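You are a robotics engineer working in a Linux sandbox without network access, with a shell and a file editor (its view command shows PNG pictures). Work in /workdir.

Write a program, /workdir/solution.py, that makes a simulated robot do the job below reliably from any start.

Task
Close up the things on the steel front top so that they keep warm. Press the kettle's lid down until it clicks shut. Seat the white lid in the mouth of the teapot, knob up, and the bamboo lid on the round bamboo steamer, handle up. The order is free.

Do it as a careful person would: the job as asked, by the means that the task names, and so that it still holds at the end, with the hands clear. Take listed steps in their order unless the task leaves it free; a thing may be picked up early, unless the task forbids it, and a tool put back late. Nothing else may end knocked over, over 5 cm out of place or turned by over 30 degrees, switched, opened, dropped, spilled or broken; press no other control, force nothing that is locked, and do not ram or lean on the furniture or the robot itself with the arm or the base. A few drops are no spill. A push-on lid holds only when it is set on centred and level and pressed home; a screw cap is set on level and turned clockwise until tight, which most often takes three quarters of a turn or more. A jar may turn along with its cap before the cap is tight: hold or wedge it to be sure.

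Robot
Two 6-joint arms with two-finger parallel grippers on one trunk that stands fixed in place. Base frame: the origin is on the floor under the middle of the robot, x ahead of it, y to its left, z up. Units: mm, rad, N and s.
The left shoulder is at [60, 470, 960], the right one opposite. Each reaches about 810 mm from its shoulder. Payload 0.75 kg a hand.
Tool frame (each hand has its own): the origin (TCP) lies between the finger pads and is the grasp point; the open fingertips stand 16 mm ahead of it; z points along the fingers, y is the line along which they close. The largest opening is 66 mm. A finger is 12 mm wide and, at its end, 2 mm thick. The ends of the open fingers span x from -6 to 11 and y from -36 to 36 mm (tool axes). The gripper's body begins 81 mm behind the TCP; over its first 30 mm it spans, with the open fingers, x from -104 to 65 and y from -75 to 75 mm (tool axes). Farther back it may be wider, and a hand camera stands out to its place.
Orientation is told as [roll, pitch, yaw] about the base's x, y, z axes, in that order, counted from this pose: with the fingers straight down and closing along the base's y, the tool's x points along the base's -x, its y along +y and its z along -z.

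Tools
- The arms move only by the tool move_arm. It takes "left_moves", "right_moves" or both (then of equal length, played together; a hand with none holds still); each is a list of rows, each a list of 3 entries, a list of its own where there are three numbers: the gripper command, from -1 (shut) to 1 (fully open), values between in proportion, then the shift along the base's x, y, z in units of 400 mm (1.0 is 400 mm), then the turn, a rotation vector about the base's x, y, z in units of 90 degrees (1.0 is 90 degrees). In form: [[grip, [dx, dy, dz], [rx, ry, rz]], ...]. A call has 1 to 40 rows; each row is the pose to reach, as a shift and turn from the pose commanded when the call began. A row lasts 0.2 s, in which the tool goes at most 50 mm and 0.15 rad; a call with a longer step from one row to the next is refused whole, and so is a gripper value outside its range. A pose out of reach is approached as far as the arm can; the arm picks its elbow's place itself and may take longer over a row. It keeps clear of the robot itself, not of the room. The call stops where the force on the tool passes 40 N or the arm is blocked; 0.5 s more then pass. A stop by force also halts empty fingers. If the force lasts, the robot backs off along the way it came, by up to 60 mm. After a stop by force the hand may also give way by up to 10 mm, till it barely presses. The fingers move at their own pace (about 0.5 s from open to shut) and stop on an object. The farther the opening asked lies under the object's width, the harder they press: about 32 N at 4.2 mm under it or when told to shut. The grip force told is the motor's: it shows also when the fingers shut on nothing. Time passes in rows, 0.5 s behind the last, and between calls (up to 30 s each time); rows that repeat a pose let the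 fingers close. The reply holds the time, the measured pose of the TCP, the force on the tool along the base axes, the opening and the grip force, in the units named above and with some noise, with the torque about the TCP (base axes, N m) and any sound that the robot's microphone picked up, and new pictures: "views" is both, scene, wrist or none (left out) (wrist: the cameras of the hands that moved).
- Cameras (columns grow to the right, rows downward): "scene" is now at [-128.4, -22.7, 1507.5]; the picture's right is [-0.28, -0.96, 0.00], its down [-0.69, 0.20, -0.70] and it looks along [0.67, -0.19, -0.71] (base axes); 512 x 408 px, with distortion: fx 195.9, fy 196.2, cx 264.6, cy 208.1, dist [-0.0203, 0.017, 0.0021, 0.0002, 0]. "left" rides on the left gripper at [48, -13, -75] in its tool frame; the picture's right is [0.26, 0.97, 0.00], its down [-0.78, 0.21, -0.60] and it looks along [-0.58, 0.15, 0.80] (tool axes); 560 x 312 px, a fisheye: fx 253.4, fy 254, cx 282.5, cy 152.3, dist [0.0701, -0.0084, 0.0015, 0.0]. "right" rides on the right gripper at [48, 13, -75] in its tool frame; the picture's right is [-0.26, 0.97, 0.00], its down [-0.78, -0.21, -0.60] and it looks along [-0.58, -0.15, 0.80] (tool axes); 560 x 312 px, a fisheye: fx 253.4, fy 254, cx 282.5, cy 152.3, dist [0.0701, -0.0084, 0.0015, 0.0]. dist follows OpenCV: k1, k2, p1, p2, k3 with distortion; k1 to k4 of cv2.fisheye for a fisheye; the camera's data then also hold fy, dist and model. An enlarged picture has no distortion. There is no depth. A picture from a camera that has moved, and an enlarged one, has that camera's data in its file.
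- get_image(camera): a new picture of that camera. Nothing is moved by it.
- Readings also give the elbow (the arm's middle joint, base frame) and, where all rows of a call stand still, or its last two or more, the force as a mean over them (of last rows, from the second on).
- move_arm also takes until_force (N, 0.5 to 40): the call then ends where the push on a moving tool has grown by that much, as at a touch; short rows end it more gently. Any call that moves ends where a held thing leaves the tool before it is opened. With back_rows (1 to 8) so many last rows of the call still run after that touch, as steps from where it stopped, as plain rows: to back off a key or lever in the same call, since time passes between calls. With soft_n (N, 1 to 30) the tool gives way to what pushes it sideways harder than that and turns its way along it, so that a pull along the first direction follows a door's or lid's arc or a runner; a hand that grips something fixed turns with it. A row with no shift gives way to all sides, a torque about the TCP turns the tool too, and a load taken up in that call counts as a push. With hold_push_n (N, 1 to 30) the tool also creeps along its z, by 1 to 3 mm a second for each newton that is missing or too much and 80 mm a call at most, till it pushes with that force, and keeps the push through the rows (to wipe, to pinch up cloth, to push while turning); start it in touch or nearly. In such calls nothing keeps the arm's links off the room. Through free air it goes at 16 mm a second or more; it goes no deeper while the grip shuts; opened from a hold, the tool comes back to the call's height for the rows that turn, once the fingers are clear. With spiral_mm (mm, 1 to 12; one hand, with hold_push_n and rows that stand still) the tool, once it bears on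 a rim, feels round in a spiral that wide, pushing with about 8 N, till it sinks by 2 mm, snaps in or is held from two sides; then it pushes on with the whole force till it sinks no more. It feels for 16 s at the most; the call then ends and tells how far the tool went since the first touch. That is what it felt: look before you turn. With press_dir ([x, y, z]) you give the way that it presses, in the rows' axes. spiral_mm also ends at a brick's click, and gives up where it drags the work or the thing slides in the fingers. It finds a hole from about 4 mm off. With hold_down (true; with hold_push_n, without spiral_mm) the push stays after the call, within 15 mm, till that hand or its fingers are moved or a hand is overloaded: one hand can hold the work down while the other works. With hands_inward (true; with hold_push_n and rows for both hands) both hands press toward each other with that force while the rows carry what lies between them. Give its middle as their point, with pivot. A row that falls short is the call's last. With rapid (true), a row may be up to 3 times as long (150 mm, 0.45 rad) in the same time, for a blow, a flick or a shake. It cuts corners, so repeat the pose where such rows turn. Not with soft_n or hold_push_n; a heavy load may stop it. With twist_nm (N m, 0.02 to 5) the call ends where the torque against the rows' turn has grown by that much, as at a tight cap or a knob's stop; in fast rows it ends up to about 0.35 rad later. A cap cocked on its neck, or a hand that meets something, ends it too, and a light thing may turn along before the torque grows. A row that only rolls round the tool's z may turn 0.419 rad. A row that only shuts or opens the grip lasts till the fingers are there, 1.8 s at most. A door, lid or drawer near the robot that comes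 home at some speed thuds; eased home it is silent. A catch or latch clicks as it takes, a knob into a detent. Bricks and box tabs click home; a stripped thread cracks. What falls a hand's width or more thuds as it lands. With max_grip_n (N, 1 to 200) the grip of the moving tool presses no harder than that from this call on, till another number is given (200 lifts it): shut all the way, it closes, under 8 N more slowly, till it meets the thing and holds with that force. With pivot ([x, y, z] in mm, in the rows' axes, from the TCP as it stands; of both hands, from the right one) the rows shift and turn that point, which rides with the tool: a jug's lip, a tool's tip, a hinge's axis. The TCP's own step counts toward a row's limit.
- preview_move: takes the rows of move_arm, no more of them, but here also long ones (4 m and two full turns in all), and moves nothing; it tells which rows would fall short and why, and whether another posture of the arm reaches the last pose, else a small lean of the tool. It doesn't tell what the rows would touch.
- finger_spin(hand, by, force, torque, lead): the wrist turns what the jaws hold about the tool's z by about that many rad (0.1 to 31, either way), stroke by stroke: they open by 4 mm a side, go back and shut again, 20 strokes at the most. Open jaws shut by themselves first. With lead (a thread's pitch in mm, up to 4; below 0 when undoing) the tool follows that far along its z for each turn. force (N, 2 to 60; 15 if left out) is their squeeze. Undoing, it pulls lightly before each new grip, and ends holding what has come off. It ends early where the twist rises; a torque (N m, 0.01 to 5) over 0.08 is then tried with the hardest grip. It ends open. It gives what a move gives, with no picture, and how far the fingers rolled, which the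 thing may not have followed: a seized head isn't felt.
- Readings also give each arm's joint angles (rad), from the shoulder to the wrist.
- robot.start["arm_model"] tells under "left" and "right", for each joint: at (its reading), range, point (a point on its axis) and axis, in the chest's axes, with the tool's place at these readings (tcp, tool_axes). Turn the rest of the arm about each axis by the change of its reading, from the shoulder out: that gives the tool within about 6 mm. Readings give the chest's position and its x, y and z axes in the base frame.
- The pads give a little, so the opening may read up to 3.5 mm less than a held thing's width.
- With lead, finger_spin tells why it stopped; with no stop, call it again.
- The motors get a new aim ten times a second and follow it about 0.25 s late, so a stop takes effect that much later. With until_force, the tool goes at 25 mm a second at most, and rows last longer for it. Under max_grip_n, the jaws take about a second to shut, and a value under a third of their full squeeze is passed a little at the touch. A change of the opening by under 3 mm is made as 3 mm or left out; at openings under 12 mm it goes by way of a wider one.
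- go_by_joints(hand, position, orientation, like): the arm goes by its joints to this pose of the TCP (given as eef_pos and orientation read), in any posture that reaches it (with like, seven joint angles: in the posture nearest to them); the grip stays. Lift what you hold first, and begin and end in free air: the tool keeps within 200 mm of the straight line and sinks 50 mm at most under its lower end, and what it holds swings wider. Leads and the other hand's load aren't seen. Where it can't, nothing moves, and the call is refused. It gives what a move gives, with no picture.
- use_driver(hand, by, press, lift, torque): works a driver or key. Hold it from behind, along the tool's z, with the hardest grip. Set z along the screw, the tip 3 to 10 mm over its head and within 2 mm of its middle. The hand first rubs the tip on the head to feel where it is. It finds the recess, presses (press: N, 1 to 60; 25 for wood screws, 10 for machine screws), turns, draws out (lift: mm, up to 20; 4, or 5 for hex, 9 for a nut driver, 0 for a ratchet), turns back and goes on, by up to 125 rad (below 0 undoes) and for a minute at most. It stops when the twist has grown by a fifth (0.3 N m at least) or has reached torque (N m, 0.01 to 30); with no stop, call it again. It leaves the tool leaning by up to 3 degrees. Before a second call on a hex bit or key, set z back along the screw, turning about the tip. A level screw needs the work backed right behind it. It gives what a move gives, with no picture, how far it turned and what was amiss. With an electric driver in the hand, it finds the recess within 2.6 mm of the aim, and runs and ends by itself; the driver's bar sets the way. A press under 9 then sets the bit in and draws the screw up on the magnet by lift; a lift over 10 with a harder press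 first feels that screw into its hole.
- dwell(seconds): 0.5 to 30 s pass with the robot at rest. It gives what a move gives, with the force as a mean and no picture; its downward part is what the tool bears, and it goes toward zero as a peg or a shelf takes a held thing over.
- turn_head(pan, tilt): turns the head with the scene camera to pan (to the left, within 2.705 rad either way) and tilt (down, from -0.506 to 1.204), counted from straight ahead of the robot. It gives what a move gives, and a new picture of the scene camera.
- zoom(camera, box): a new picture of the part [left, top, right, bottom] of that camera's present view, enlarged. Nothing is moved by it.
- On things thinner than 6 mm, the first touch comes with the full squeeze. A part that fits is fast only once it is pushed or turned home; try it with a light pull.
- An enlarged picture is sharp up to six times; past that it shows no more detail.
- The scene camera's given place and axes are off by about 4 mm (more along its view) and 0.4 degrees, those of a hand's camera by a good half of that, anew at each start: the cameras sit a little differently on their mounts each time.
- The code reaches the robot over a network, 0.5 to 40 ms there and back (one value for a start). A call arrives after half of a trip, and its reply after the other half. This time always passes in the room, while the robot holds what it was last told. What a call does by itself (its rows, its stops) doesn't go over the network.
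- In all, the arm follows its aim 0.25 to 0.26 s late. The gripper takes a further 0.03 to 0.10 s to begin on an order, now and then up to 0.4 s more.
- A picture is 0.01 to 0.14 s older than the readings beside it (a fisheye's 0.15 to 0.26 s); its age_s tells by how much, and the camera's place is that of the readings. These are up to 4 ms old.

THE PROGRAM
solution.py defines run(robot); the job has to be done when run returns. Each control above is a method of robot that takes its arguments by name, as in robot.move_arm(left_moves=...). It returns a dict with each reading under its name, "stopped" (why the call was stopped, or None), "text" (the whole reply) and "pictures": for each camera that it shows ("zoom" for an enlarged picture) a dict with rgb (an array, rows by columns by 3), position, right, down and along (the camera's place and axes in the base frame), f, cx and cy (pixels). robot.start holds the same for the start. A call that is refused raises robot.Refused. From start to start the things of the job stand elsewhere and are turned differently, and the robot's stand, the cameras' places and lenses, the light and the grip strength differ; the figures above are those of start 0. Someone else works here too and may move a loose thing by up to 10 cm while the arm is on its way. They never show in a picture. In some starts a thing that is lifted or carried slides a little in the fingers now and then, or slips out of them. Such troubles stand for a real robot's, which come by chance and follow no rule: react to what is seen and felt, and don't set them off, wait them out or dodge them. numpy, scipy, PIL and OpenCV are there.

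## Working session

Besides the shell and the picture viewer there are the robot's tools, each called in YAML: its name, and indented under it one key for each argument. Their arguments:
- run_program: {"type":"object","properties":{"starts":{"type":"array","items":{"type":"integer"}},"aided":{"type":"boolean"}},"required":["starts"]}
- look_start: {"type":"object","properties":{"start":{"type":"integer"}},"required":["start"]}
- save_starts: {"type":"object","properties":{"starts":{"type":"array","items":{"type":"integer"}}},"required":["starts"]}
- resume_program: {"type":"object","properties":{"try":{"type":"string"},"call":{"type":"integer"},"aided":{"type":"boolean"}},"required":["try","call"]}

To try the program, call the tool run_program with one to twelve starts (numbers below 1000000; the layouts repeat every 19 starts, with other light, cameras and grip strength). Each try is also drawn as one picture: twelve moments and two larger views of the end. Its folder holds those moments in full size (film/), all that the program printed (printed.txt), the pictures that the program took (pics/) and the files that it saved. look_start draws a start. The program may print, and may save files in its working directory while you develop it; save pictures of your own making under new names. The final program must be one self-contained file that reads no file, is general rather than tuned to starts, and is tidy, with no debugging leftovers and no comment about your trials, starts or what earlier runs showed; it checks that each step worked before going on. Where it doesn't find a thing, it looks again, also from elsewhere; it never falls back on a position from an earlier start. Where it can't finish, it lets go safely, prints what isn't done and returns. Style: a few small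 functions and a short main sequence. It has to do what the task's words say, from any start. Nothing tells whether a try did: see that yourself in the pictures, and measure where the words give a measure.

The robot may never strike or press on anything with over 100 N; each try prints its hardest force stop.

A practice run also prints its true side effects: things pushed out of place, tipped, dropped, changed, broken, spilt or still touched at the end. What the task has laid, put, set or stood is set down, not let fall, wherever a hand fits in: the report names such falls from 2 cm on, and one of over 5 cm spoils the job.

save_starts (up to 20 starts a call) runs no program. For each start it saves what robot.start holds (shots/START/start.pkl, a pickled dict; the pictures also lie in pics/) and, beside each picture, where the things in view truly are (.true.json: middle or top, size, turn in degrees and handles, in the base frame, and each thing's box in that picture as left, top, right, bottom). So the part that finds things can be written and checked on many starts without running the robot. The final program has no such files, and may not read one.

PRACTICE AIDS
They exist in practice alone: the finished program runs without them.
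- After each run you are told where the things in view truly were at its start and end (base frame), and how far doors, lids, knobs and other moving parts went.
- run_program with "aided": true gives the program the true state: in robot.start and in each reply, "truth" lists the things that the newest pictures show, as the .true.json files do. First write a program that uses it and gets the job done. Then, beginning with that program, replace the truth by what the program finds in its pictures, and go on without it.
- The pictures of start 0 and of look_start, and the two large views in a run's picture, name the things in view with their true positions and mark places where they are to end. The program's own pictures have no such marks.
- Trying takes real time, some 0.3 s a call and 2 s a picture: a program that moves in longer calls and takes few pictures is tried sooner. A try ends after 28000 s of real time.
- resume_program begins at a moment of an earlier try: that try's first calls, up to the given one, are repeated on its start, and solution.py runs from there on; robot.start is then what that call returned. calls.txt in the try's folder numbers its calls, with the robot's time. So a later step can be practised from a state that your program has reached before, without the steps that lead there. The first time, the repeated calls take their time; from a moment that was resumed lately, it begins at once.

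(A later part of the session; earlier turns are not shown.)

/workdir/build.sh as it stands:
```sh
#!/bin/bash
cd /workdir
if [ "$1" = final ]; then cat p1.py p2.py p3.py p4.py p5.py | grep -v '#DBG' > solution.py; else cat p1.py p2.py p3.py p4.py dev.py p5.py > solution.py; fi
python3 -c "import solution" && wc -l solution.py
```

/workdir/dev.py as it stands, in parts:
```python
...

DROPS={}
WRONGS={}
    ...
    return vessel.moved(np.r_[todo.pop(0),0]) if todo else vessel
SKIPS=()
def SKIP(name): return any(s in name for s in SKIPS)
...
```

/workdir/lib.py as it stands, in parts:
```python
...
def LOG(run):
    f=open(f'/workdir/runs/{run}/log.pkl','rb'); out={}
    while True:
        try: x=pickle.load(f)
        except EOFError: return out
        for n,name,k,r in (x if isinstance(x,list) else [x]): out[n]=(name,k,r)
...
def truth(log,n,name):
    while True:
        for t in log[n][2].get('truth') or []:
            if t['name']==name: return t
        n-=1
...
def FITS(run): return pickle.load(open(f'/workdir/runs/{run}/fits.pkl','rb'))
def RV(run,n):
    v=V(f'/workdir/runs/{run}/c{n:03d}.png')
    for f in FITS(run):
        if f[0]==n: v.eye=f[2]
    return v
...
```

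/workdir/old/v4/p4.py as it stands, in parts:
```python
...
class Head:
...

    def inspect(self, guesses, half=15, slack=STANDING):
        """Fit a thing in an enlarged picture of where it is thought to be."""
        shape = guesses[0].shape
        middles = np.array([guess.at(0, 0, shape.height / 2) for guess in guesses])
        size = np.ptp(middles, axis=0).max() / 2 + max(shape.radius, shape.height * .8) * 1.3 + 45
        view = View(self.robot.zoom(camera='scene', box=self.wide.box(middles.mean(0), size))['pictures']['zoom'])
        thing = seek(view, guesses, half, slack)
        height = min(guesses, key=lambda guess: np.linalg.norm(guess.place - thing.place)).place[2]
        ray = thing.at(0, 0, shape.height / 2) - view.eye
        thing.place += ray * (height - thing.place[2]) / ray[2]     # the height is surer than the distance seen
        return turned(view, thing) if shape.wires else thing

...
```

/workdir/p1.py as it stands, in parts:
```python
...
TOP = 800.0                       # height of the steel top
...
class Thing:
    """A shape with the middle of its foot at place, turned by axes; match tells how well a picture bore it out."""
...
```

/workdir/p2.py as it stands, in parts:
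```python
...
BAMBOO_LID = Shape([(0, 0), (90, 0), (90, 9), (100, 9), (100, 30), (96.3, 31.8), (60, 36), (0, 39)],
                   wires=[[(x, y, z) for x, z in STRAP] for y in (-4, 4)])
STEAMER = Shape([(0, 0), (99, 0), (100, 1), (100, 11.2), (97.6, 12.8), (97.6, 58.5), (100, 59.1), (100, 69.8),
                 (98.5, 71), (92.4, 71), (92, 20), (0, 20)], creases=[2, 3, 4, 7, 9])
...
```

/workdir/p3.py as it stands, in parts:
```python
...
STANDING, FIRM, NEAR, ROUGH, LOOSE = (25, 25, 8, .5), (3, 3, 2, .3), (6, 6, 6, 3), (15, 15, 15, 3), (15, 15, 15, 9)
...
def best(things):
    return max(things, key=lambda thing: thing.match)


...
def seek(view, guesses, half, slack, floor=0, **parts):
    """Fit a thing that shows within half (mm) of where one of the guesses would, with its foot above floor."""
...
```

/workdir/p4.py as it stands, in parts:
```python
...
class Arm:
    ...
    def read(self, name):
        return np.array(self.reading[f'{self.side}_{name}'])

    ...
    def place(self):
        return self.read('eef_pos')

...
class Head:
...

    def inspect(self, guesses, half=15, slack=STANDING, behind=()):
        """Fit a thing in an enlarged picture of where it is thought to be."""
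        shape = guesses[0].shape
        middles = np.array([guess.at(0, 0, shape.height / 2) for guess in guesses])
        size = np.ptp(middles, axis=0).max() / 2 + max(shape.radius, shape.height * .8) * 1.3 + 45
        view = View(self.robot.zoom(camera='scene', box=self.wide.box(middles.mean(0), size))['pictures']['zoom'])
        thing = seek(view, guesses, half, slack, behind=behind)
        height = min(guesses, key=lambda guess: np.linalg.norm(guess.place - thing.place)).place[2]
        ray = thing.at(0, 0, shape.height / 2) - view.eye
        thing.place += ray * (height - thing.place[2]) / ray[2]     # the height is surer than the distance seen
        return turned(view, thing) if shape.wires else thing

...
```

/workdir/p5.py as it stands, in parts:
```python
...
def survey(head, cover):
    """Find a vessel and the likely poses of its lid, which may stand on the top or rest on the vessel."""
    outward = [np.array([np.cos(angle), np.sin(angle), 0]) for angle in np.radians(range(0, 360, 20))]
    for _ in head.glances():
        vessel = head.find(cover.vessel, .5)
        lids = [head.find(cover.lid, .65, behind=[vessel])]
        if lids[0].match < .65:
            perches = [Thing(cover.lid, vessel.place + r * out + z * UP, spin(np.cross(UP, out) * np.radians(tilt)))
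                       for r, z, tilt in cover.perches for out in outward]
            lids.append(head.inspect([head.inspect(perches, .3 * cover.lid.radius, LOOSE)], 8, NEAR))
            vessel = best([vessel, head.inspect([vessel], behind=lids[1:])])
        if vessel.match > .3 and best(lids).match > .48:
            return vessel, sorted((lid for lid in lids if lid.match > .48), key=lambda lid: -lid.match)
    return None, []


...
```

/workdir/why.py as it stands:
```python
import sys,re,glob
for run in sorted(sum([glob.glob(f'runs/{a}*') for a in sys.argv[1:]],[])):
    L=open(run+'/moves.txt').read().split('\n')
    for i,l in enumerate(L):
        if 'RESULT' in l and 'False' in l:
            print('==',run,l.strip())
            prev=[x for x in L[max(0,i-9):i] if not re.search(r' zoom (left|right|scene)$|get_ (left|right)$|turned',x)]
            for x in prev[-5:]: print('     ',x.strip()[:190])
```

run_program:
  starts: [32,39,40,41,42,43,44,45,46,47,48,49]
  aided: true

```text
start 32: the program ran to its end; ended at 225 s after 76 calls; force stops 0; side effects: none; picture: runs/021_start32/film.png
truly, at the start (base frame, mm): kettle lid middle [511.0, 307.0, 1056.0], turned to 81.8 degrees (shut 0.0, open 82.0); teapot lid middle [420.0, 200.0, 820.0], turned -90.0 degrees; teapot middle [540.0, 144.0, 859.0], turned -90.0 degrees; steamer lid middle [452.0, -380.0, 826.0], turned 22.0 degrees; bamboo steamer middle [427.0, -112.0, 836.0], turned -174.0 degrees
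truly, at the end (base frame, mm): kettle lid middle [511.0, 357.0, 999.0], turned to -0.0 degrees (shut 0.0, open 82.0); teapot lid middle [542.0, 138.0, 929.0], turned -89.0 degrees; teapot middle [540.0, 144.0, 859.0], turned -90.0 degrees; steamer lid middle [427.0, -110.0, 889.0], turned 44.0 degrees; bamboo steamer middle [427.0, -111.0, 836.0], turned -173.0 degrees; kettle middle [510.0, 329.0, 898.0], turned -90.0 degrees; kettle switch middle [414.0, 305.0, 822.0], turned to 0.0 degrees (shut 0.0, open 14.0)
truly, parts that move: kettle lid turns from 0 (shut) to 82 (open) degrees: 81.8 at the start, -0 to 81.8 on the way, -0 at the end; kettle switch turns from 0 (shut) to 14 (open) degrees: 0 at the start, 0 to 0 on the way, 0 at the end
True
True
True

start 39: the program ran to its end; ended at 218 s after 73 calls; force stops 0; side effects: none; picture: runs/021_start39/film.png
truly, at the start (base frame, mm): kettle lid middle [561.0, 257.0, 1056.0], turned to 81.8 degrees (shut 0.0, open 82.0); teapot lid middle [445.0, 73.0, 820.0], turned -53.0 degrees; teapot middle [590.0, 94.0, 859.0], turned -90.0 degrees; steamer lid middle [500.0, -401.0, 826.0], turned -141.0 degrees; bamboo steamer middle [510.0, -140.0, 836.0], turned -90.0 degrees
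truly, at the end (base frame, mm): kettle lid middle [561.0, 307.0, 999.0], turned to -0.0 degrees (shut 0.0, open 82.0); teapot lid middle [593.0, 88.0, 929.0], turned -55.0 degrees; teapot middle [590.0, 93.0, 859.0], turned -89.0 degrees; steamer lid middle [512.0, -137.0, 889.0], turned -141.0 degrees; bamboo steamer middle [511.0, -139.0, 836.0], turned -90.0 degrees
truly, parts that move: kettle lid turns from 0 (shut) to 82 (open) degrees: 81.8 at the start, -0 to 81.8 on the way, -0 at the end; kettle switch turns from 0 (shut) to 14 (open) degrees: 0 at the start, 0 to 0 on the way, 0 at the end
True
True
True

start 40: the program ran to its end; ended at 223 s after 76 calls; force stops 0; side effects: none; picture: runs/021_start40/film.png
truly, at the start (base frame, mm): kettle lid middle [511.0, 257.0, 1056.0], turned to 81.8 degrees (shut 0.0, open 82.0); teapot lid middle [420.0, 150.0, 820.0], turned -90.0 degrees; teapot middle [540.0, 94.0, 859.0], turned -90.0 degrees; steamer lid middle [427.0, -399.0, 826.0], turned 85.0 degrees; bamboo steamer middle [460.0, -140.0, 836.0], turned -90.0 degrees
truly, at the end (base frame, mm): kettle lid middle [511.0, 307.0, 999.0], turned to -0.0 degrees (shut 0.0, open 82.0); teapot lid middle [542.0, 87.0, 929.0], turned -89.0 degrees; teapot middle [540.0, 94.0, 859.0], turned -90.0 degrees; steamer lid middle [468.0, -144.0, 889.0], turned 37.0 degrees; bamboo steamer middle [465.0, -142.0, 836.0], turned -90.0 degrees; kettle middle [510.0, 279.0, 898.0], turned -90.0 degrees; kettle switch middle [413.0, 255.0, 822.0], turned to 0.0 degrees (shut 0.0, open 14.0)
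truly, parts that move: kettle lid turns from 0 (shut) to 82 (open) degrees: 81.8 at the start, -0 to 81.8 on the way, -0 at the end; kettle switch turns from 0 (shut) to 14 (open) degrees: 0 at the start, 0 to 0 on the way, 0 at the end
True
True
True

start 41: the program ran to its end; ended at 228 s after 76 calls; force stops 0; side effects: none; picture: runs/021_start41/film.png
truly, at the start (base frame, mm): kettle lid middle [561.0, 257.0, 1056.0], turned to 81.8 degrees (shut 0.0, open 82.0); teapot lid middle [437.0, 65.0, 820.0], turned -113.0 degrees; teapot middle [590.0, 94.0, 859.0], turned -90.0 degrees; steamer lid middle [541.0, -428.0, 826.0], turned 166.0 degrees; bamboo steamer middle [509.0, -163.0, 836.0], turned 0.0 degrees
truly, at the end (base frame, mm): kettle lid middle [561.0, 307.0, 999.0], turned to -0.0 degrees (shut 0.0, open 82.0); teapot lid middle [592.0, 88.0, 929.0], turned -114.0 degrees; teapot middle [590.0, 94.0, 859.0], turned -90.0 degrees; steamer lid middle [510.0, -161.0, 889.0], turned -144.0 degrees; bamboo steamer middle [510.0, -162.0, 836.0], turned 0.0 degrees
truly, parts that move: kettle lid turns from 0 (shut) to 82 (open) degrees: 81.8 at the start, -0 to 81.8 on the way, -0 at the end; kettle switch turns from 0 (shut) to 14 (open) degrees: 0 at the start, 0 to 0 on the way, 0 at the end
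True
True
True

start 42: the program ran to its end; ended at 216 s after 73 calls; force stops 0; side effects: none; picture: runs/021_start42/film.png
truly, at the start (base frame, mm): kettle lid middle [511.0, 257.0, 1056.0], turned to 81.8 degrees (shut 0.0, open 82.0); teapot lid middle [404.0, 66.0, 820.0], turned 77.0 degrees; teapot middle [540.0, 94.0, 859.0], turned -90.0 degrees; steamer lid middle [422.0, -459.0, 826.0], turned -179.0 degrees; bamboo steamer middle [529.0, -188.0, 836.0], turned -9.0 degrees
truly, at the end (base frame, mm): kettle lid middle [511.0, 307.0, 999.0], turned to -0.0 degrees (shut 0.0, open 82.0); teapot lid middle [541.0, 87.0, 929.0], turned 78.0 degrees; teapot middle [540.0, 93.0, 859.0], turned -90.0 degrees; steamer lid middle [531.0, -188.0, 889.0], turned -152.0 degrees; bamboo steamer middle [530.0, -188.0, 836.0], turned -9.0 degrees; kettle middle [510.0, 279.0, 898.0], turned -90.0 degrees; kettle switch middle [413.0, 255.0, 822.0], turned to 0.0 degrees (shut 0.0, open 14.0)
truly, parts that move: kettle lid turns from 0 (shut) to 82 (open) degrees: 81.8 at the start, -0 to 81.8 on the way, -0 at the end; kettle switch turns from 0 (shut) to 14 (open) degrees: 0 at the start, 0 to 0 on the way, 0 at the end
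True
True
True

start 43: the program ran to its end; ended at 253 s after 86 calls; force stops 0; side effects: none; picture: runs/021_start43/film.png
truly, at the start (base frame, mm): kettle lid middle [511.0, 207.0, 1056.0], turned to 81.8 degrees (shut 0.0, open 82.0); teapot lid middle [389.0, -9.0, 820.0], turned 99.0 degrees; teapot middle [540.0, 43.0, 859.0], turned -90.0 degrees; steamer lid middle [459.0, -414.0, 826.0], turned 6.0 degrees; bamboo steamer middle [460.0, -190.0, 836.0], turned -90.0 degrees; kettle middle [510.0, 228.0, 898.0], turned -90.0 degrees; kettle switch middle [413.0, 204.0, 822.0], turned to 0.0 degrees (shut 0.0, open 14.0)
truly, at the end (base frame, mm): kettle lid middle [511.0, 256.0, 999.0], turned to -0.0 degrees (shut 0.0, open 82.0); teapot lid middle [544.0, 37.0, 929.0], turned 98.0 degrees; teapot middle [541.0, 41.0, 859.0], turned -89.0 degrees; steamer lid middle [462.0, -188.0, 889.0], turned 37.0 degrees; bamboo steamer middle [460.0, -190.0, 836.0], turned -90.0 degrees
truly, parts that move: kettle lid turns from 0 (shut) to 82 (open) degrees: 81.8 at the start, -0 to 81.8 on the way, -0 at the end; kettle switch turns from 0 (shut) to 14 (open) degrees: 0 at the start, 0 to 0 on the way, 0 at the end
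True
True
False
True

start 44: the program ran to its end; ended at 219 s after 73 calls; force stops 0; side effects: none; picture: runs/021_start44/film.png
truly, at the start (base frame, mm): kettle lid middle [561.0, 307.0, 1056.0], turned to 81.8 degrees (shut 0.0, open 82.0); teapot lid middle [452.0, 95.0, 820.0], turned -177.0 degrees; teapot middle [590.0, 144.0, 859.0], turned -90.0 degrees; steamer lid middle [495.0, -344.0, 826.0], turned 19.0 degrees; bamboo steamer middle [510.0, -90.0, 836.0], turned -90.0 degrees
truly, at the end (base frame, mm): kettle lid middle [561.0, 357.0, 999.0], turned to -0.0 degrees (shut 0.0, open 82.0); teapot lid middle [592.0, 139.0, 929.0], turned -178.0 degrees; teapot middle [590.0, 144.0, 859.0], turned -90.0 degrees; steamer lid middle [507.0, -83.0, 889.0], turned 42.0 degrees; bamboo steamer middle [508.0, -86.0, 836.0], turned -90.0 degrees; kettle switch middle [464.0, 305.0, 822.0], turned to 0.0 degrees (shut 0.0, open 14.0); kettle middle [560.0, 329.0, 898.0], turned -90.0 degrees
truly, parts that move: kettle lid turns from 0 (shut) to 82 (open) degrees: 81.8 at the start, -0 to 81.8 on the way, -0 at the end; kettle switch turns from 0 (shut) to 14 (open) degrees: 0 at the start, 0 to 0 on the way, 0 at the end
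True
True
True

start 45: the program ran to its end; ended at 246 s after 80 calls; force stops 0; side effects: none; picture: runs/021_start45/film.png
truly, at the start (base frame, mm): kettle lid middle [511.0, 257.0, 1056.0], turned to 81.8 degrees (shut 0.0, open 82.0); teapot lid middle [412.0, 66.0, 820.0], turned 179.0 degrees; teapot middle [540.0, 94.0, 859.0], turned -90.0 degrees; steamer lid middle [475.0, -449.0, 826.0], turned -159.0 degrees; bamboo steamer middle [460.0, -140.0, 836.0], turned -90.0 degrees; kettle switch middle [413.0, 255.0, 822.0], turned to 0.0 degrees (shut 0.0, open 14.0); kettle middle [510.0, 279.0, 898.0], turned -90.0 degrees
truly, at the end (base frame, mm): kettle lid middle [511.0, 306.0, 999.0], turned to -0.0 degrees (shut 0.0, open 82.0); teapot lid middle [540.0, 89.0, 929.0], turned -180.0 degrees; teapot middle [540.0, 93.0, 859.0], turned -90.0 degrees; steamer lid middle [466.0, -144.0, 889.0], turned -144.0 degrees; bamboo steamer middle [464.0, -143.0, 836.0], turned -90.0 degrees; kettle middle [510.0, 278.0, 898.0], turned -90.0 degrees; kettle switch middle [414.0, 255.0, 822.0], turned to 0.0 degrees (shut 0.0, open 14.0)
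truly, parts that move: kettle lid turns from 0 (shut) to 82 (open) degrees: 81.8 at the start, -0 to 81.8 on the way, -0 at the end; kettle switch turns from 0 (shut) to 14 (open) degrees: 0 at the start, 0 to 0 on the way, 0 at the end
True
True
True

start 46: the program ran to its end; ended at 221 s after 76 calls; force stops 0; side effects: none; picture: runs/021_start46/film.png
truly, at the start (base frame, mm): kettle lid middle [461.0, 307.0, 1056.0], turned to 81.8 degrees (shut 0.0, open 82.0); teapot lid middle [331.0, 98.0, 820.0], turned 79.0 degrees; teapot middle [490.0, 144.0, 859.0], turned -90.0 degrees; steamer lid middle [416.0, -394.0, 826.0], turned 52.0 degrees; bamboo steamer middle [410.0, -90.0, 836.0], turned -90.0 degrees; kettle middle [460.0, 329.0, 898.0], turned -90.0 degrees; kettle switch middle [363.0, 305.0, 822.0], turned to 0.0 degrees (shut 0.0, open 14.0)
truly, at the end (base frame, mm): kettle lid middle [461.0, 357.0, 999.0], turned to -0.0 degrees (shut 0.0, open 82.0); teapot lid middle [492.0, 138.0, 929.0], turned 80.0 degrees; teapot middle [490.0, 144.0, 859.0], turned -90.0 degrees; steamer lid middle [414.0, -91.0, 889.0], turned 43.0 degrees; bamboo steamer middle [412.0, -90.0, 836.0], turned -90.0 degrees; kettle middle [460.0, 329.0, 898.0], turned -90.0 degrees; kettle switch middle [364.0, 305.0, 822.0], turned to 0.0 degrees (shut 0.0, open 14.0)
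truly, parts that move: kettle lid turns from 0 (shut) to 82 (open) degrees: 81.8 at the start, -0 to 81.8 on the way, -0 at the end; kettle switch turns from 0 (shut) to 14 (open) degrees: 0 at the start, 0 to 0 on the way, 0 at the end
True
True
True

start 47: the program ran to its end; ended at 212 s after 73 calls; force stops 0; side effects: none; picture: runs/021_start47/film.png
truly, at the start (base frame, mm): kettle lid middle [461.0, 307.0, 1056.0], turned to 81.8 degrees (shut 0.0, open 82.0); teapot lid middle [337.0, 148.0, 820.0], turned 121.0 degrees; teapot middle [490.0, 144.0, 859.0], turned -90.0 degrees; steamer lid middle [437.0, -321.0, 826.0], turned 83.0 degrees; bamboo steamer middle [410.0, -90.0, 836.0], turned -90.0 degrees; kettle middle [460.0, 329.0, 898.0], turned -90.0 degrees; kettle switch middle [363.0, 305.0, 822.0], turned to 0.0 degrees (shut 0.0, open 14.0)
truly, at the end (base frame, mm): kettle lid middle [461.0, 357.0, 999.0], turned to -0.0 degrees (shut 0.0, open 82.0); teapot lid middle [498.0, 136.0, 929.0], turned 120.0 degrees; teapot middle [497.0, 142.0, 859.0], turned -89.0 degrees; steamer lid middle [409.0, -86.0, 889.0], turned 50.0 degrees; bamboo steamer middle [410.0, -88.0, 836.0], turned -90.0 degrees; kettle middle [461.0, 329.0, 898.0], turned -90.0 degrees; kettle switch middle [364.0, 305.0, 822.0], turned to 0.0 degrees (shut 0.0, open 14.0)
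truly, parts that move: kettle lid turns from 0 (shut) to 82 (open) degrees: 81.8 at the start, -0 to 81.8 on the way, -0 at the end; kettle switch turns from 0 (shut) to 14 (open) degrees: 0 at the start, 0 to 0 on the way, 0 at the end
True
True
True

start 48: the program ran to its end; ended at 224 s after 74 calls; force stops 0; side effects: none; picture: runs/021_start48/film.png
truly, at the start (base frame, mm): kettle lid middle [561.0, 207.0, 1056.0], turned to 81.8 degrees (shut 0.0, open 82.0); teapot lid middle [470.0, 100.0, 820.0], turned -90.0 degrees; teapot middle [590.0, 43.0, 859.0], turned -90.0 degrees; steamer lid middle [494.0, -458.0, 826.0], turned -113.0 degrees; bamboo steamer middle [510.0, -190.0, 836.0], turned -90.0 degrees
truly, at the end (base frame, mm): kettle lid middle [561.0, 256.0, 999.0], turned to -0.0 degrees (shut 0.0, open 82.0); teapot lid middle [594.0, 39.0, 929.0], turned -90.0 degrees; teapot middle [590.0, 43.0, 859.0], turned -90.0 degrees; steamer lid middle [515.0, -194.0, 889.0], turned -149.0 degrees; bamboo steamer middle [512.0, -191.0, 836.0], turned -90.0 degrees
truly, parts that move: kettle lid turns from 0 (shut) to 82 (open) degrees: 81.8 at the start, -0 to 81.8 on the way, -0 at the end; kettle switch turns from 0 (shut) to 14 (open) degrees: 0 at the start, 0 to 0 on the way, 0 at the end
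True
True
True

start 49: the program ran to its end; ended at 214 s after 71 calls; force stops 0; side effects: none; picture: runs/021_start49/film.png
truly, at the start (base frame, mm): kettle lid middle [511.0, 257.0, 1056.0], turned to 81.8 degrees (shut 0.0, open 82.0); teapot lid middle [395.0, 70.0, 820.0], turned -92.0 degrees; teapot middle [540.0, 94.0, 859.0], turned -90.0 degrees; steamer lid middle [423.0, -398.0, 826.0], turned 96.0 degrees; bamboo steamer middle [460.0, -140.0, 836.0], turned -90.0 degrees
truly, at the end (base frame, mm): kettle lid middle [511.0, 307.0, 999.0], turned to -0.0 degrees (shut 0.0, open 82.0); teapot lid middle [543.0, 90.0, 929.0], turned -91.0 degrees; teapot middle [540.0, 94.0, 859.0], turned -90.0 degrees; steamer lid middle [467.0, -145.0, 889.0], turned 37.0 degrees; bamboo steamer middle [464.0, -143.0, 836.0], turned -90.0 degrees; kettle middle [510.0, 279.0, 898.0], turned -90.0 degrees; kettle switch middle [414.0, 255.0, 822.0], turned to 0.0 degrees (shut 0.0, open 14.0)
truly, parts that move: kettle lid turns from 0 (shut) to 82 (open) degrees: 81.8 at the start, -0 to 81.8 on the way, -0 at the end; kettle switch turns from 0 (shut) to 14 (open) degrees: 0 at the start, 0 to 0 on the way, 0 at the end
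True
True
True
```

```bash
cd /workdir && sed -i "s/^DROPS={}/DROPS={'steamer lid':[(0,0,12),(-3,0,12)],'teapot lid':[(0,0,18)]}/; s/^SKIPS=()/SKIPS=('kettle',)/" dev.py && ./build.sh && python3 why.py 021
```

```text
747 solution.py
== runs/021_start43 # RESULT False
      53 move [steamer lid [474, -480, 826]/0] R n13 d[ 41.7 -9.2 -45.6] -> [ 449.1 -415.6 884.8] [ 0 -20 4] F[ 1 -1 8] w45.0
      # c054 steamer lid [ 463.6 -407.2  805.2] lean [-3.4  3.3] m0.21 off guess [3.9 9.  4.5]
      55 move R n4 d[0. 0. 0.] -> [ 448.9 -415.5 883.9] [ 0 -20 4] F[ 0 -1 6] w45.0
      56 move R n17 d[-28.9 0. 226.1] -> [ 423.3 -414. 1102.9] [ 0 -18 4] F[15 2 8] w45.0
      57 move R n15 d[-133.3 -106. 47.1] -> [ 288.1 -523.2 1159. ] [ 1 -12 0] F[ 4 -3 8] w45.0
```

run_program:
  starts: [32,50,51,52,53,54]
  aided: true

```text
start 32: the program ran to its end; ended at 379 s after 146 calls; force stops 0; side effects: none; picture: runs/022_start32/film.png
truly, at the start (base frame, mm): kettle lid middle [511.0, 307.0, 1056.0], turned to 81.8 degrees (shut 0.0, open 82.0); teapot lid middle [420.0, 200.0, 820.0], turned -90.0 degrees; teapot middle [540.0, 144.0, 859.0], turned -90.0 degrees; steamer lid middle [452.0, -380.0, 826.0], turned 22.0 degrees; bamboo steamer middle [427.0, -112.0, 836.0], turned -174.0 degrees
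truly, at the end (base frame, mm): kettle lid middle [511.0, 307.0, 1056.0], turned to 81.8 degrees (shut 0.0, open 82.0); teapot lid middle [543.0, 137.0, 929.0], turned -88.0 degrees; teapot middle [540.0, 142.0, 859.0], turned -88.0 degrees; steamer lid middle [426.0, -108.0, 889.0], turned 43.0 degrees; bamboo steamer middle [426.0, -111.0, 836.0], turned -174.0 degrees; kettle middle [510.0, 329.0, 898.0], turned -90.0 degrees; kettle switch middle [413.0, 305.0, 822.0], turned to 0.0 degrees (shut 0.0, open 14.0)
truly, parts that move: kettle lid turns from 0 (shut) to 82 (open) degrees: 81.8 at the start, 81.8 to 81.8 on the way, 81.8 at the end; kettle switch turns from 0 (shut) to 14 (open) degrees: 0 at the start, 0 to 0 on the way, 0 at the end
False
True
False
False
True

start 50: the program ran to its end; ended at 449 s after 181 calls; force stops 0; side effects: none; picture: runs/022_start50/film.png
truly, at the start (base frame, mm): kettle lid middle [511.0, 257.0, 1056.0], turned to 81.8 degrees (shut 0.0, open 82.0); teapot lid middle [420.0, 150.0, 820.0], turned -90.0 degrees; teapot middle [540.0, 94.0, 859.0], turned -90.0 degrees; steamer lid middle [500.0, -415.0, 826.0], turned 94.0 degrees; bamboo steamer middle [444.0, -179.0, 836.0], turned 79.0 degrees; kettle switch middle [413.0, 255.0, 822.0], turned to 0.0 degrees (shut 0.0, open 14.0); kettle middle [510.0, 279.0, 898.0], turned -90.0 degrees
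truly, at the end (base frame, mm): kettle lid middle [511.0, 257.0, 1056.0], turned to 81.8 degrees (shut 0.0, open 82.0); teapot lid middle [541.0, 86.0, 929.0], turned -88.0 degrees; teapot middle [541.0, 93.0, 859.0], turned -90.0 degrees; steamer lid middle [444.0, -177.0, 889.0], turned 31.0 degrees; bamboo steamer middle [443.0, -180.0, 836.0], turned 79.0 degrees; kettle middle [510.0, 279.0, 898.0], turned -90.0 degrees; kettle switch middle [413.0, 255.0, 822.0], turned to 0.0 degrees (shut 0.0, open 14.0)
truly, parts that move: kettle lid turns from 0 (shut) to 82 (open) degrees: 81.8 at the start, 81.8 to 81.8 on the way, 81.8 at the end; kettle switch turns from 0 (shut) to 14 (open) degrees: 0 at the start, 0 to 0 on the way, 0 at the end
False
False
True
False
False
True

start 51: the program ran to its end; ended at 406 s after 154 calls; force stops 0; side effects: none; picture: runs/022_start51/film.png
truly, at the start (base frame, mm): kettle lid middle [511.0, 307.0, 1056.0], turned to 81.8 degrees (shut 0.0, open 82.0); teapot lid middle [420.0, 200.0, 820.0], turned -90.0 degrees; teapot middle [540.0, 144.0, 859.0], turned -90.0 degrees; steamer lid middle [452.0, -380.0, 826.0], turned 22.0 degrees; bamboo steamer middle [427.0, -112.0, 836.0], turned -174.0 degrees; kettle switch middle [413.0, 305.0, 822.0], turned to 0.0 degrees (shut 0.0, open 14.0); kettle middle [510.0, 329.0, 898.0], turned -90.0 degrees
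truly, at the end (base frame, mm): kettle lid middle [511.0, 307.0, 1056.0], turned to 81.8 degrees (shut 0.0, open 82.0); teapot lid middle [542.0, 137.0, 929.0], turned -89.0 degrees; teapot middle [540.0, 143.0, 859.0], turned -90.0 degrees; steamer lid middle [428.0, -106.0, 889.0], turned 44.0 degrees; bamboo steamer middle [429.0, -110.0, 836.0], turned -173.0 degrees; kettle middle [510.0, 329.0, 898.0], turned -90.0 degrees; kettle switch middle [413.0, 305.0, 822.0], turned to 0.0 degrees (shut 0.0, open 14.0)
truly, parts that move: kettle lid turns from 0 (shut) to 82 (open) degrees: 81.8 at the start, 81.8 to 81.8 on the way, 81.8 at the end; kettle switch turns from 0 (shut) to 14 (open) degrees: 0 at the start, 0 to 0 on the way, 0 at the end
False
True
False
False
False
True

start 52: the program ran to its end; ended at 409 s after 168 calls; force stops 0; side effects: none; picture: runs/022_start52/film.png
truly, at the start (base frame, mm): kettle lid middle [461.0, 307.0, 1056.0], turned to 81.8 degrees (shut 0.0, open 82.0); teapot lid middle [355.0, 156.0, 820.0], turned 177.0 degrees; teapot middle [490.0, 144.0, 859.0], turned -90.0 degrees; steamer lid middle [445.0, -369.0, 826.0], turned 170.0 degrees; bamboo steamer middle [396.0, -136.0, 836.0], turned -87.0 degrees
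truly, at the end (base frame, mm): kettle lid middle [461.0, 307.0, 1056.0], turned to 81.8 degrees (shut 0.0, open 82.0); teapot lid middle [492.0, 138.0, 929.0], turned 172.0 degrees; teapot middle [490.0, 143.0, 859.0], turned -90.0 degrees; steamer lid middle [390.0, -130.0, 889.0], turned -130.0 degrees; bamboo steamer middle [391.0, -133.0, 836.0], turned -86.0 degrees; kettle middle [460.0, 329.0, 898.0], turned -90.0 degrees; kettle switch middle [363.0, 305.0, 822.0], turned to 0.0 degrees (shut 0.0, open 14.0)
truly, parts that move: kettle lid turns from 0 (shut) to 82 (open) degrees: 81.8 at the start, 81.8 to 81.8 on the way, 81.8 at the end; kettle switch turns from 0 (shut) to 14 (open) degrees: 0 at the start, 0 to 0 on the way, 0 at the end
False
False
True
False
False
True

start 53: the program ran to its end; ended at 404 s after 157 calls; force stops 0; side effects: none; picture: runs/022_start53/film.png
truly, at the start (base frame, mm): kettle lid middle [461.0, 307.0, 1056.0], turned to 81.8 degrees (shut 0.0, open 82.0); teapot lid middle [351.0, 110.0, 820.0], turned 176.0 degrees; teapot middle [490.0, 144.0, 859.0], turned -90.0 degrees; steamer lid middle [439.0, -340.0, 826.0], turned -88.0 degrees; bamboo steamer middle [410.0, -90.0, 836.0], turned -90.0 degrees; kettle middle [460.0, 329.0, 898.0], turned -90.0 degrees; kettle switch middle [363.0, 305.0, 822.0], turned to 0.0 degrees (shut 0.0, open 14.0)
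truly, at the end (base frame, mm): kettle lid middle [461.0, 307.0, 1056.0], turned to 81.8 degrees (shut 0.0, open 82.0); teapot lid middle [491.0, 141.0, 929.0], turned 180.0 degrees; teapot middle [491.0, 143.0, 859.0], turned -89.0 degrees; steamer lid middle [405.0, -83.0, 889.0], turned -135.0 degrees; bamboo steamer middle [406.0, -86.0, 836.0], turned -90.0 degrees; kettle middle [460.0, 329.0, 898.0], turned -90.0 degrees; kettle switch middle [363.0, 305.0, 822.0], turned to 0.0 degrees (shut 0.0, open 14.0)
truly, parts that move: kettle lid turns from 0 (shut) to 82 (open) degrees: 81.8 at the start, 81.8 to 81.8 on the way, 81.8 at the end; kettle switch turns from 0 (shut) to 14 (open) degrees: 0 at the start, 0 to 0 on the way, 0 at the end
False
False
True
False
False
True

start 54: the program ran to its end; ended at 398 s after 155 calls; force stops 0; side effects: none; picture: runs/022_start54/film.png
truly, at the start (base frame, mm): kettle lid middle [511.0, 257.0, 1056.0], turned to 81.8 degrees (shut 0.0, open 82.0); teapot lid middle [400.0, 98.0, 820.0], turned -175.0 degrees; teapot middle [540.0, 94.0, 859.0], turned -90.0 degrees; steamer lid middle [497.0, -445.0, 826.0], turned 2.0 degrees; bamboo steamer middle [460.0, -140.0, 836.0], turned -90.0 degrees
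truly, at the end (base frame, mm): kettle lid middle [511.0, 257.0, 1056.0], turned to 81.8 degrees (shut 0.0, open 82.0); teapot lid middle [543.0, 87.0, 929.0], turned -174.0 degrees; teapot middle [541.0, 92.0, 859.0], turned -89.0 degrees; steamer lid middle [467.0, -140.0, 889.0], turned 38.0 degrees; bamboo steamer middle [464.0, -140.0, 836.0], turned -91.0 degrees; kettle middle [510.0, 279.0, 898.0], turned -90.0 degrees; kettle switch middle [413.0, 255.0, 822.0], turned to 0.0 degrees (shut 0.0, open 14.0)
truly, parts that move: kettle lid turns from 0 (shut) to 82 (open) degrees: 81.8 at the start, 81.8 to 81.8 on the way, 81.8 at the end; kettle switch turns from 0 (shut) to 14 (open) degrees: 0 at the start, 0 to 0 on the way, 0 at the end
False
True
False
False
True
```

```bash
cd /workdir && for r in runs/022*; do echo == $r; awk '/FAKE DROP/{f=1} f&&/\[(steamer|teapot) lid/{print substr($0,1,70); f=0} /RESULT/{print} /# c[0-9]+ bamboo steamer/&&t{printf "%s ", $0 ~ /m0\./ ? gensub(/.*(m0\.[0-9]+).*/,"\\1",1) : ""} /turn pan/{t=1} /move/{if(t)print ""; t=0}' $r/moves.txt 2>/dev/null || true; done | head -120
```

```text
== runs/022_start32

20 move [teapot lid [544, 138, 931]/14] L n4 d[0. 0. 0.] -> [541.1 141
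   # RESULT False

   # RESULT True
m0.66 
73 move [steamer lid [430, -110, 894]/3] R n4 d[0. 0. 0.] -> [ 434.2 -
   # RESULT False
m0.15 m0.24 m0.39 m0.13 m0.34 m0.49 
101 move [steamer lid [434, -106, 895]/3] R n4 d[0. 0. 0.] -> [ 432.4 
   # RESULT False
m0.25 m0.16 m0.40 m0.12 m0.38 m0.51 
   # RESULT True
== runs/022_start50

   # RESULT False

43 move [teapot lid [541, 87, 931]/11] L n4 d[0. 0. 0.] -> [536.4 86.4
   # RESULT False

   # RESULT True
m0.60 
107 move [steamer lid [443, -180, 889]/0] R n4 d[0. 0. 0.] -> [ 446.3 
   # RESULT False
m0.26 m0.13 m0.22 m0.13 m0.37 m0.51 
135 move [steamer lid [440, -179, 894]/3] R n4 d[0. 0. 0.] -> [ 443.1 
   # RESULT False
m0.40 m0.13 m0.21 m0.15 m0.39 m0.56 
   # RESULT True
== runs/022_start51

17 move [teapot lid [541, 137, 930]/8] L n4 d[0. 0. 0.] -> [533.3 138.
   # RESULT False

   # RESULT True
m0.62 
   # RESULT False
m0.59 
84 move [steamer lid [428, -108, 894]/3] R n4 d[0. 0. 0.] -> [ 426.8 -
   # RESULT False
m0.25 m0.39 m0.12 m0.17 m0.39 m0.55 
112 move [steamer lid [427, -112, 889]/0] R n4 d[0. 0. 0.] -> [ 424.5 
   # RESULT False
m0.24 m0.13 m0.16 m0.11 m0.38 m0.52 
   # RESULT True
== runs/022_start52

17 move [teapot lid [494, 140, 930]/15] L n4 d[0. 0. 0.] -> [493.9 141
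   # RESULT False

   # RESULT False

   # RESULT True
m0.63 
96 move [steamer lid [400, -137, 894]/3] R n4 d[0. 0. 0.] -> [ 404.9 -
   # RESULT False
m0.26 m0.42 m0.18 m0.13 m0.39 m0.47 
124 move [steamer lid [407, -136, 895]/6] R n4 d[0. 0. 0.] -> [ 410.4 
   # RESULT False
m0.29 m0.45 m0.18 m0.13 m0.45 m0.56 
   # RESULT True
== runs/022_start53

   # RESULT False

26 move [teapot lid [490, 138, 929]/0] L n4 d[0. 0. 0.] -> [486.8 138.
   # RESULT False

   # RESULT True
m0.67 
85 move [steamer lid [412, -98, 895]/4] R n4 d[0. 0. 0.] -> [413.7 -95
   # RESULT False
m0.39 m0.25 m0.17 m0.11 m0.41 m0.57 
113 move [steamer lid [419, -94, 895]/5] R n4 d[0. 0. 0.] -> [418.6 -9
   # RESULT False
m0.30 m0.47 m0.17 m0.13 m0.47 m0.59 
   # RESULT True
== runs/022_start54

18 move [teapot lid [543, 93, 930]/17] L n4 d[0. 0. 0.] -> [538.1 94.3
   # RESULT False

   # RESULT True
m0.56 
83 move [steamer lid [460, -137, 889]/0] R n4 d[0. 0. 0.] -> [ 460.2 -
   # RESULT False
m0.30 m0.15 m0.13 m0.19 m0.31 m0.46 
113 move [steamer lid [461, -136, 889]/0] R n4 d[0. 0. 0.] -> [ 461.3 
   # RESULT False
m0.31 m0.16 m0.19 m0.12 m0.31 m0.48 
   # RESULT True
```

```bash
cd /workdir && python3 - <<'E'
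s=open('p5.py').read()
s=s.replace("""            vessel = best([vessel, head.inspect([vessel], behind=lids[1:])])
""","""            beneath = Thing(cover.vessel, np.r_[lids[1].place[:2], TOP])
            vessel = best([vessel, head.inspect([vessel, beneath], behind=lids[1:])])
""")
open('p5.py','w').write(s)
E
export OMP_NUM_THREADS=1; cat > k2.py <<'E'
from lib import *
import re,glob
# for each perch zoom of the steamer with a lid on, refit the vessel from a ghost guess and from beneath the lid
for run in sorted(glob.glob('runs/022*'))+['runs/020_start32']:
    run=run[5:]; F=FITS(run); log=LOG(run)
    for i,f in enumerate(F):
        if f[1]=='bamboo steamer' and f[8].get('behind') and log[f[0]][1].get('camera')=='scene':
            v=RV(run,f[0]); lid=Thing(BAMBOO_LID,*f[8]['behind'][0][1:])
            tr=np.array(truth(log,f[0],'bamboo steamer')['centre'])
            ghost=Thing(STEAMER,np.r_[tr[:2]+[29,-11],TOP]); ben=Thing(STEAMER,np.r_[lid.place[:2],TOP])
            a=seek(v,[ghost],15,STANDING,behind=[lid]); b=seek(v,[ghost,ben],15,STANDING,behind=[lid])
            print(run,f[0],(a.place-tr)[:2],f'{a.match:.2f}',(b.place-tr)[:2],f'{b.match:.2f}')
E
python3 k2.py
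```

```text
022_start32 89 [ 48.6 -14.6] 0.40 [ 1.4 -0.6] 0.42
022_start32 117 [48.6  0.3] 0.46 [ 0.7 -0.1] 0.50
022_start50 123 [ 21.  -12.8] 0.26 [-4.  -2.3] 0.51
022_start50 151 [ 50.8 -29.1] 0.24 [-4.1 -1.8] 0.56
022_start51 100 [53.8 -9.7] 0.45 [ 0.2 -1.4] 0.56
022_start51 128 [39.4 -8.5] 0.20 [ 0.5 -1.6] 0.51
022_start52 112 [8.6 0.7] 0.54 [8.6 0.7] 0.54
022_start52 140 [9.7 0.4] 0.57 [9.6 0.4] 0.57
022_start53 101 [ 59.5 -25.1] 0.61 [ 59.5 -25.1] 0.61
022_start53 129 [ 44.  -16.1] 0.60 [ 2.4 -4.1] 0.60
022_start54 99 [36.2 -0.8] 0.16 [-0.4  3. ] 0.46
022_start54 129 [ 59.1 -19.4] 0.29 [-0.1  2.9] 0.48
```

```bash
cd /workdir && python3 - <<'E'
s=open('p5.py').read()
s=s.replace("""            beneath = Thing(cover.vessel, np.r_[lids[1].place[:2], TOP])
            vessel = best([vessel, head.inspect([vessel, beneath], behind=lids[1:])])
""","")
s=s.replace("        if vessel.match > .3 and best(lids).match > .48:","        if vessel.match > .24 and best(lids).match > .48:")
open('p5.py','w').write(s)
s=open('p4.py').read()
s=s.replace("def inspect(self, guesses, half=15, slack=STANDING, behind=()):","def inspect(self, guesses, half=15, slack=STANDING):")
s=s.replace("        thing = seek(view, guesses, half, slack, behind=behind)\n","        thing = seek(view, guesses, half, slack)\n")
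open('p4.py','w').write(s)
E
diff old/v4/p4.py p4.py; diff old/v4/p5.py p5.py; sed -i "s/^DROPS=.*/DROPS={'steamer lid':[(0,0,12),(-3,0,12)]}/; s/^SKIPS=.*/SKIPS=('kettle','teapot')/" dev.py && ./build.sh
```

```text
102c102
<         self.robot, self.wide = robot, View(robot.start['pictures']['scene'])
---
>         self.robot, self.wide, self.last_seen = robot, View(robot.start['pictures']['scene']), {}
130c130
<         for spot in places[peaks(places, scores, 50, 4)]:
---
>         for spot in [*places[peaks(places, scores, 50, 4)], *self.last_seen.get(shape, [])]:
132a133
>                 self.last_seen[shape] = [found[-1].place]
58c58
<         if vessel.match > .3 and best(lids).match > .48:
---
>         if vessel.match > .24 and best(lids).match > .48:
746 solution.py
```

run_program:
  starts: [54,50,55,56,57,58]
  aided: true

```text
start 54: the program ran to its end; ended at 232 s after 97 calls; force stops 0; side effects: none; picture: runs/023_start54/film.png
truly, at the start (base frame, mm): kettle lid middle [511.0, 257.0, 1056.0], turned to 81.8 degrees (shut 0.0, open 82.0); teapot lid middle [400.0, 98.0, 820.0], turned -175.0 degrees; teapot middle [540.0, 94.0, 859.0], turned -90.0 degrees; steamer lid middle [497.0, -445.0, 826.0], turned 2.0 degrees; bamboo steamer middle [460.0, -140.0, 836.0], turned -90.0 degrees
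truly, at the end (base frame, mm): kettle lid middle [511.0, 257.0, 1056.0], turned to 81.8 degrees (shut 0.0, open 82.0); teapot lid middle [400.0, 98.0, 820.0], turned -175.0 degrees; teapot middle [540.0, 94.0, 859.0], turned -90.0 degrees; steamer lid middle [463.0, -140.0, 889.0], turned 38.0 degrees; bamboo steamer middle [460.0, -139.0, 836.0], turned -90.0 degrees; kettle middle [510.0, 279.0, 898.0], turned -90.0 degrees; kettle switch middle [413.0, 255.0, 822.0], turned to 0.0 degrees (shut 0.0, open 14.0)
truly, parts that move: kettle lid turns from 0 (shut) to 82 (open) degrees: 81.8 at the start, 81.8 to 81.8 on the way, 81.8 at the end; kettle switch turns from 0 (shut) to 14 (open) degrees: 0 at the start, 0 to 0 on the way, 0 at the end
False
False
False
True

start 50: the program ran to its end; ended at 204 s after 89 calls; force stops 0; side effects: none; picture: runs/023_start50/film.png
truly, at the start (base frame, mm): kettle lid middle [511.0, 257.0, 1056.0], turned to 81.8 degrees (shut 0.0, open 82.0); teapot lid middle [420.0, 150.0, 820.0], turned -90.0 degrees; teapot middle [540.0, 94.0, 859.0], turned -90.0 degrees; steamer lid middle [500.0, -415.0, 826.0], turned 94.0 degrees; bamboo steamer middle [444.0, -179.0, 836.0], turned 79.0 degrees; kettle switch middle [413.0, 255.0, 822.0], turned to 0.0 degrees (shut 0.0, open 14.0); kettle middle [510.0, 279.0, 898.0], turned -90.0 degrees
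truly, at the end (base frame, mm): kettle lid middle [511.0, 257.0, 1056.0], turned to 81.8 degrees (shut 0.0, open 82.0); teapot lid middle [420.0, 150.0, 820.0], turned -90.0 degrees; teapot middle [540.0, 94.0, 859.0], turned -90.0 degrees; steamer lid middle [447.0, -182.0, 889.0], turned 31.0 degrees; bamboo steamer middle [445.0, -181.0, 836.0], turned 78.0 degrees; kettle middle [510.0, 279.0, 898.0], turned -90.0 degrees; kettle switch middle [413.0, 255.0, 822.0], turned to 0.0 degrees (shut 0.0, open 14.0)
truly, parts that move: kettle lid turns from 0 (shut) to 82 (open) degrees: 81.8 at the start, 81.8 to 81.8 on the way, 81.8 at the end; kettle switch turns from 0 (shut) to 14 (open) degrees: 0 at the start, 0 to 0 on the way, 0 at the end
False
False
True

start 55: the program ran to its end; ended at 222 s after 89 calls; force stops 0; side effects: none; picture: runs/023_start55/film.png
truly, at the start (base frame, mm): kettle lid middle [511.0, 257.0, 1056.0], turned to 81.8 degrees (shut 0.0, open 82.0); teapot lid middle [420.0, 150.0, 820.0], turned -90.0 degrees; teapot middle [540.0, 94.0, 859.0], turned -90.0 degrees; steamer lid middle [437.0, -385.0, 826.0], turned -14.0 degrees; bamboo steamer middle [460.0, -140.0, 836.0], turned -90.0 degrees
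truly, at the end (base frame, mm): kettle lid middle [511.0, 257.0, 1056.0], turned to 81.8 degrees (shut 0.0, open 82.0); teapot lid middle [420.0, 150.0, 820.0], turned -90.0 degrees; teapot middle [540.0, 94.0, 859.0], turned -90.0 degrees; steamer lid middle [463.0, -140.0, 889.0], turned 37.0 degrees; bamboo steamer middle [461.0, -139.0, 836.0], turned -90.0 degrees; kettle middle [510.0, 279.0, 898.0], turned -90.0 degrees; kettle switch middle [413.0, 255.0, 822.0], turned to 0.0 degrees (shut 0.0, open 14.0)
truly, parts that move: kettle lid turns from 0 (shut) to 82 (open) degrees: 81.8 at the start, 81.8 to 81.8 on the way, 81.8 at the end; kettle switch turns from 0 (shut) to 14 (open) degrees: 0 at the start, 0 to 0 on the way, 0 at the end
False
False
True

start 56: the program ran to its end; ended at 204 s after 85 calls; force stops 0; side effects: none; picture: runs/023_start56/film.png
truly, at the start (base frame, mm): kettle lid middle [461.0, 307.0, 1056.0], turned to 81.8 degrees (shut 0.0, open 82.0); teapot lid middle [349.0, 132.0, 820.0], turned -110.0 degrees; teapot middle [490.0, 144.0, 859.0], turned -90.0 degrees; steamer lid middle [452.0, -348.0, 826.0], turned 92.0 degrees; bamboo steamer middle [410.0, -90.0, 836.0], turned -90.0 degrees
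truly, at the end (base frame, mm): kettle lid middle [461.0, 307.0, 1056.0], turned to 81.8 degrees (shut 0.0, open 82.0); teapot lid middle [349.0, 132.0, 820.0], turned -110.0 degrees; teapot middle [490.0, 144.0, 859.0], turned -90.0 degrees; steamer lid middle [407.0, -85.0, 889.0], turned 48.0 degrees; bamboo steamer middle [408.0, -87.0, 836.0], turned -90.0 degrees; kettle middle [460.0, 329.0, 898.0], turned -90.0 degrees; kettle switch middle [363.0, 305.0, 822.0], turned to 0.0 degrees (shut 0.0, open 14.0)
truly, parts that move: kettle lid turns from 0 (shut) to 82 (open) degrees: 81.8 at the start, 81.8 to 81.8 on the way, 81.8 at the end; kettle switch turns from 0 (shut) to 14 (open) degrees: 0 at the start, 0 to 0 on the way, 0 at the end
False
False
True

start 57: the program ran to its end; ended at 190 s after 85 calls; force stops 0; side effects: none; picture: runs/023_start57/film.png
truly, at the start (base frame, mm): kettle lid middle [461.0, 207.0, 1056.0], turned to 81.8 degrees (shut 0.0, open 82.0); teapot lid middle [334.0, -1.0, 820.0], turned -20.0 degrees; teapot middle [490.0, 44.0, 859.0], turned -90.0 degrees; steamer lid middle [393.0, -451.0, 826.0], turned 147.0 degrees; bamboo steamer middle [410.0, -190.0, 836.0], turned -90.0 degrees
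truly, at the end (base frame, mm): kettle lid middle [461.0, 207.0, 1056.0], turned to 81.8 degrees (shut 0.0, open 82.0); teapot lid middle [334.0, -1.0, 820.0], turned -20.0 degrees; teapot middle [490.0, 44.0, 859.0], turned -90.0 degrees; steamer lid middle [405.0, -183.0, 889.0], turned -144.0 degrees; bamboo steamer middle [407.0, -187.0, 836.0], turned -90.0 degrees; kettle middle [460.0, 229.0, 898.0], turned -90.0 degrees
truly, parts that move: kettle lid turns from 0 (shut) to 82 (open) degrees: 81.8 at the start, 81.8 to 81.8 on the way, 81.8 at the end; kettle switch turns from 0 (shut) to 14 (open) degrees: 0 at the start, 0 to 0 on the way, 0 at the end
False
False
True

start 58: the program ran to its end; ended at 202 s after 86 calls; force stops 0; side effects: none; picture: runs/023_start58/film.png
truly, at the start (base frame, mm): kettle lid middle [561.0, 257.0, 1056.0], turned to 81.8 degrees (shut 0.0, open 82.0); teapot lid middle [445.0, 73.0, 820.0], turned -53.0 degrees; teapot middle [590.0, 94.0, 859.0], turned -90.0 degrees; steamer lid middle [500.0, -401.0, 826.0], turned -141.0 degrees; bamboo steamer middle [510.0, -140.0, 836.0], turned -90.0 degrees
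truly, at the end (base frame, mm): kettle lid middle [561.0, 257.0, 1056.0], turned to 81.8 degrees (shut 0.0, open 82.0); teapot lid middle [445.0, 73.0, 820.0], turned -53.0 degrees; teapot middle [590.0, 94.0, 859.0], turned -90.0 degrees; steamer lid middle [511.0, -139.0, 889.0], turned -141.0 degrees; bamboo steamer middle [508.0, -139.0, 836.0], turned -89.0 degrees
truly, parts that move: kettle lid turns from 0 (shut) to 82 (open) degrees: 81.8 at the start, 81.8 to 81.8 on the way, 81.8 at the end; kettle switch turns from 0 (shut) to 14 (open) degrees: 0 at the start, 0 to 0 on the way, 0 at the end
False
False
True
```

```bash
cd /workdir && sed -i "s/^DROPS=.*/DROPS={}/; s/^SKIPS=.*/SKIPS=()/" dev.py && ./build.sh && df -h /workdir | tail -1 && du -sh runs
```

```text
746 solution.py
/dev/vda        252G  4.8G   77G   6% /
3.4G	runs
```

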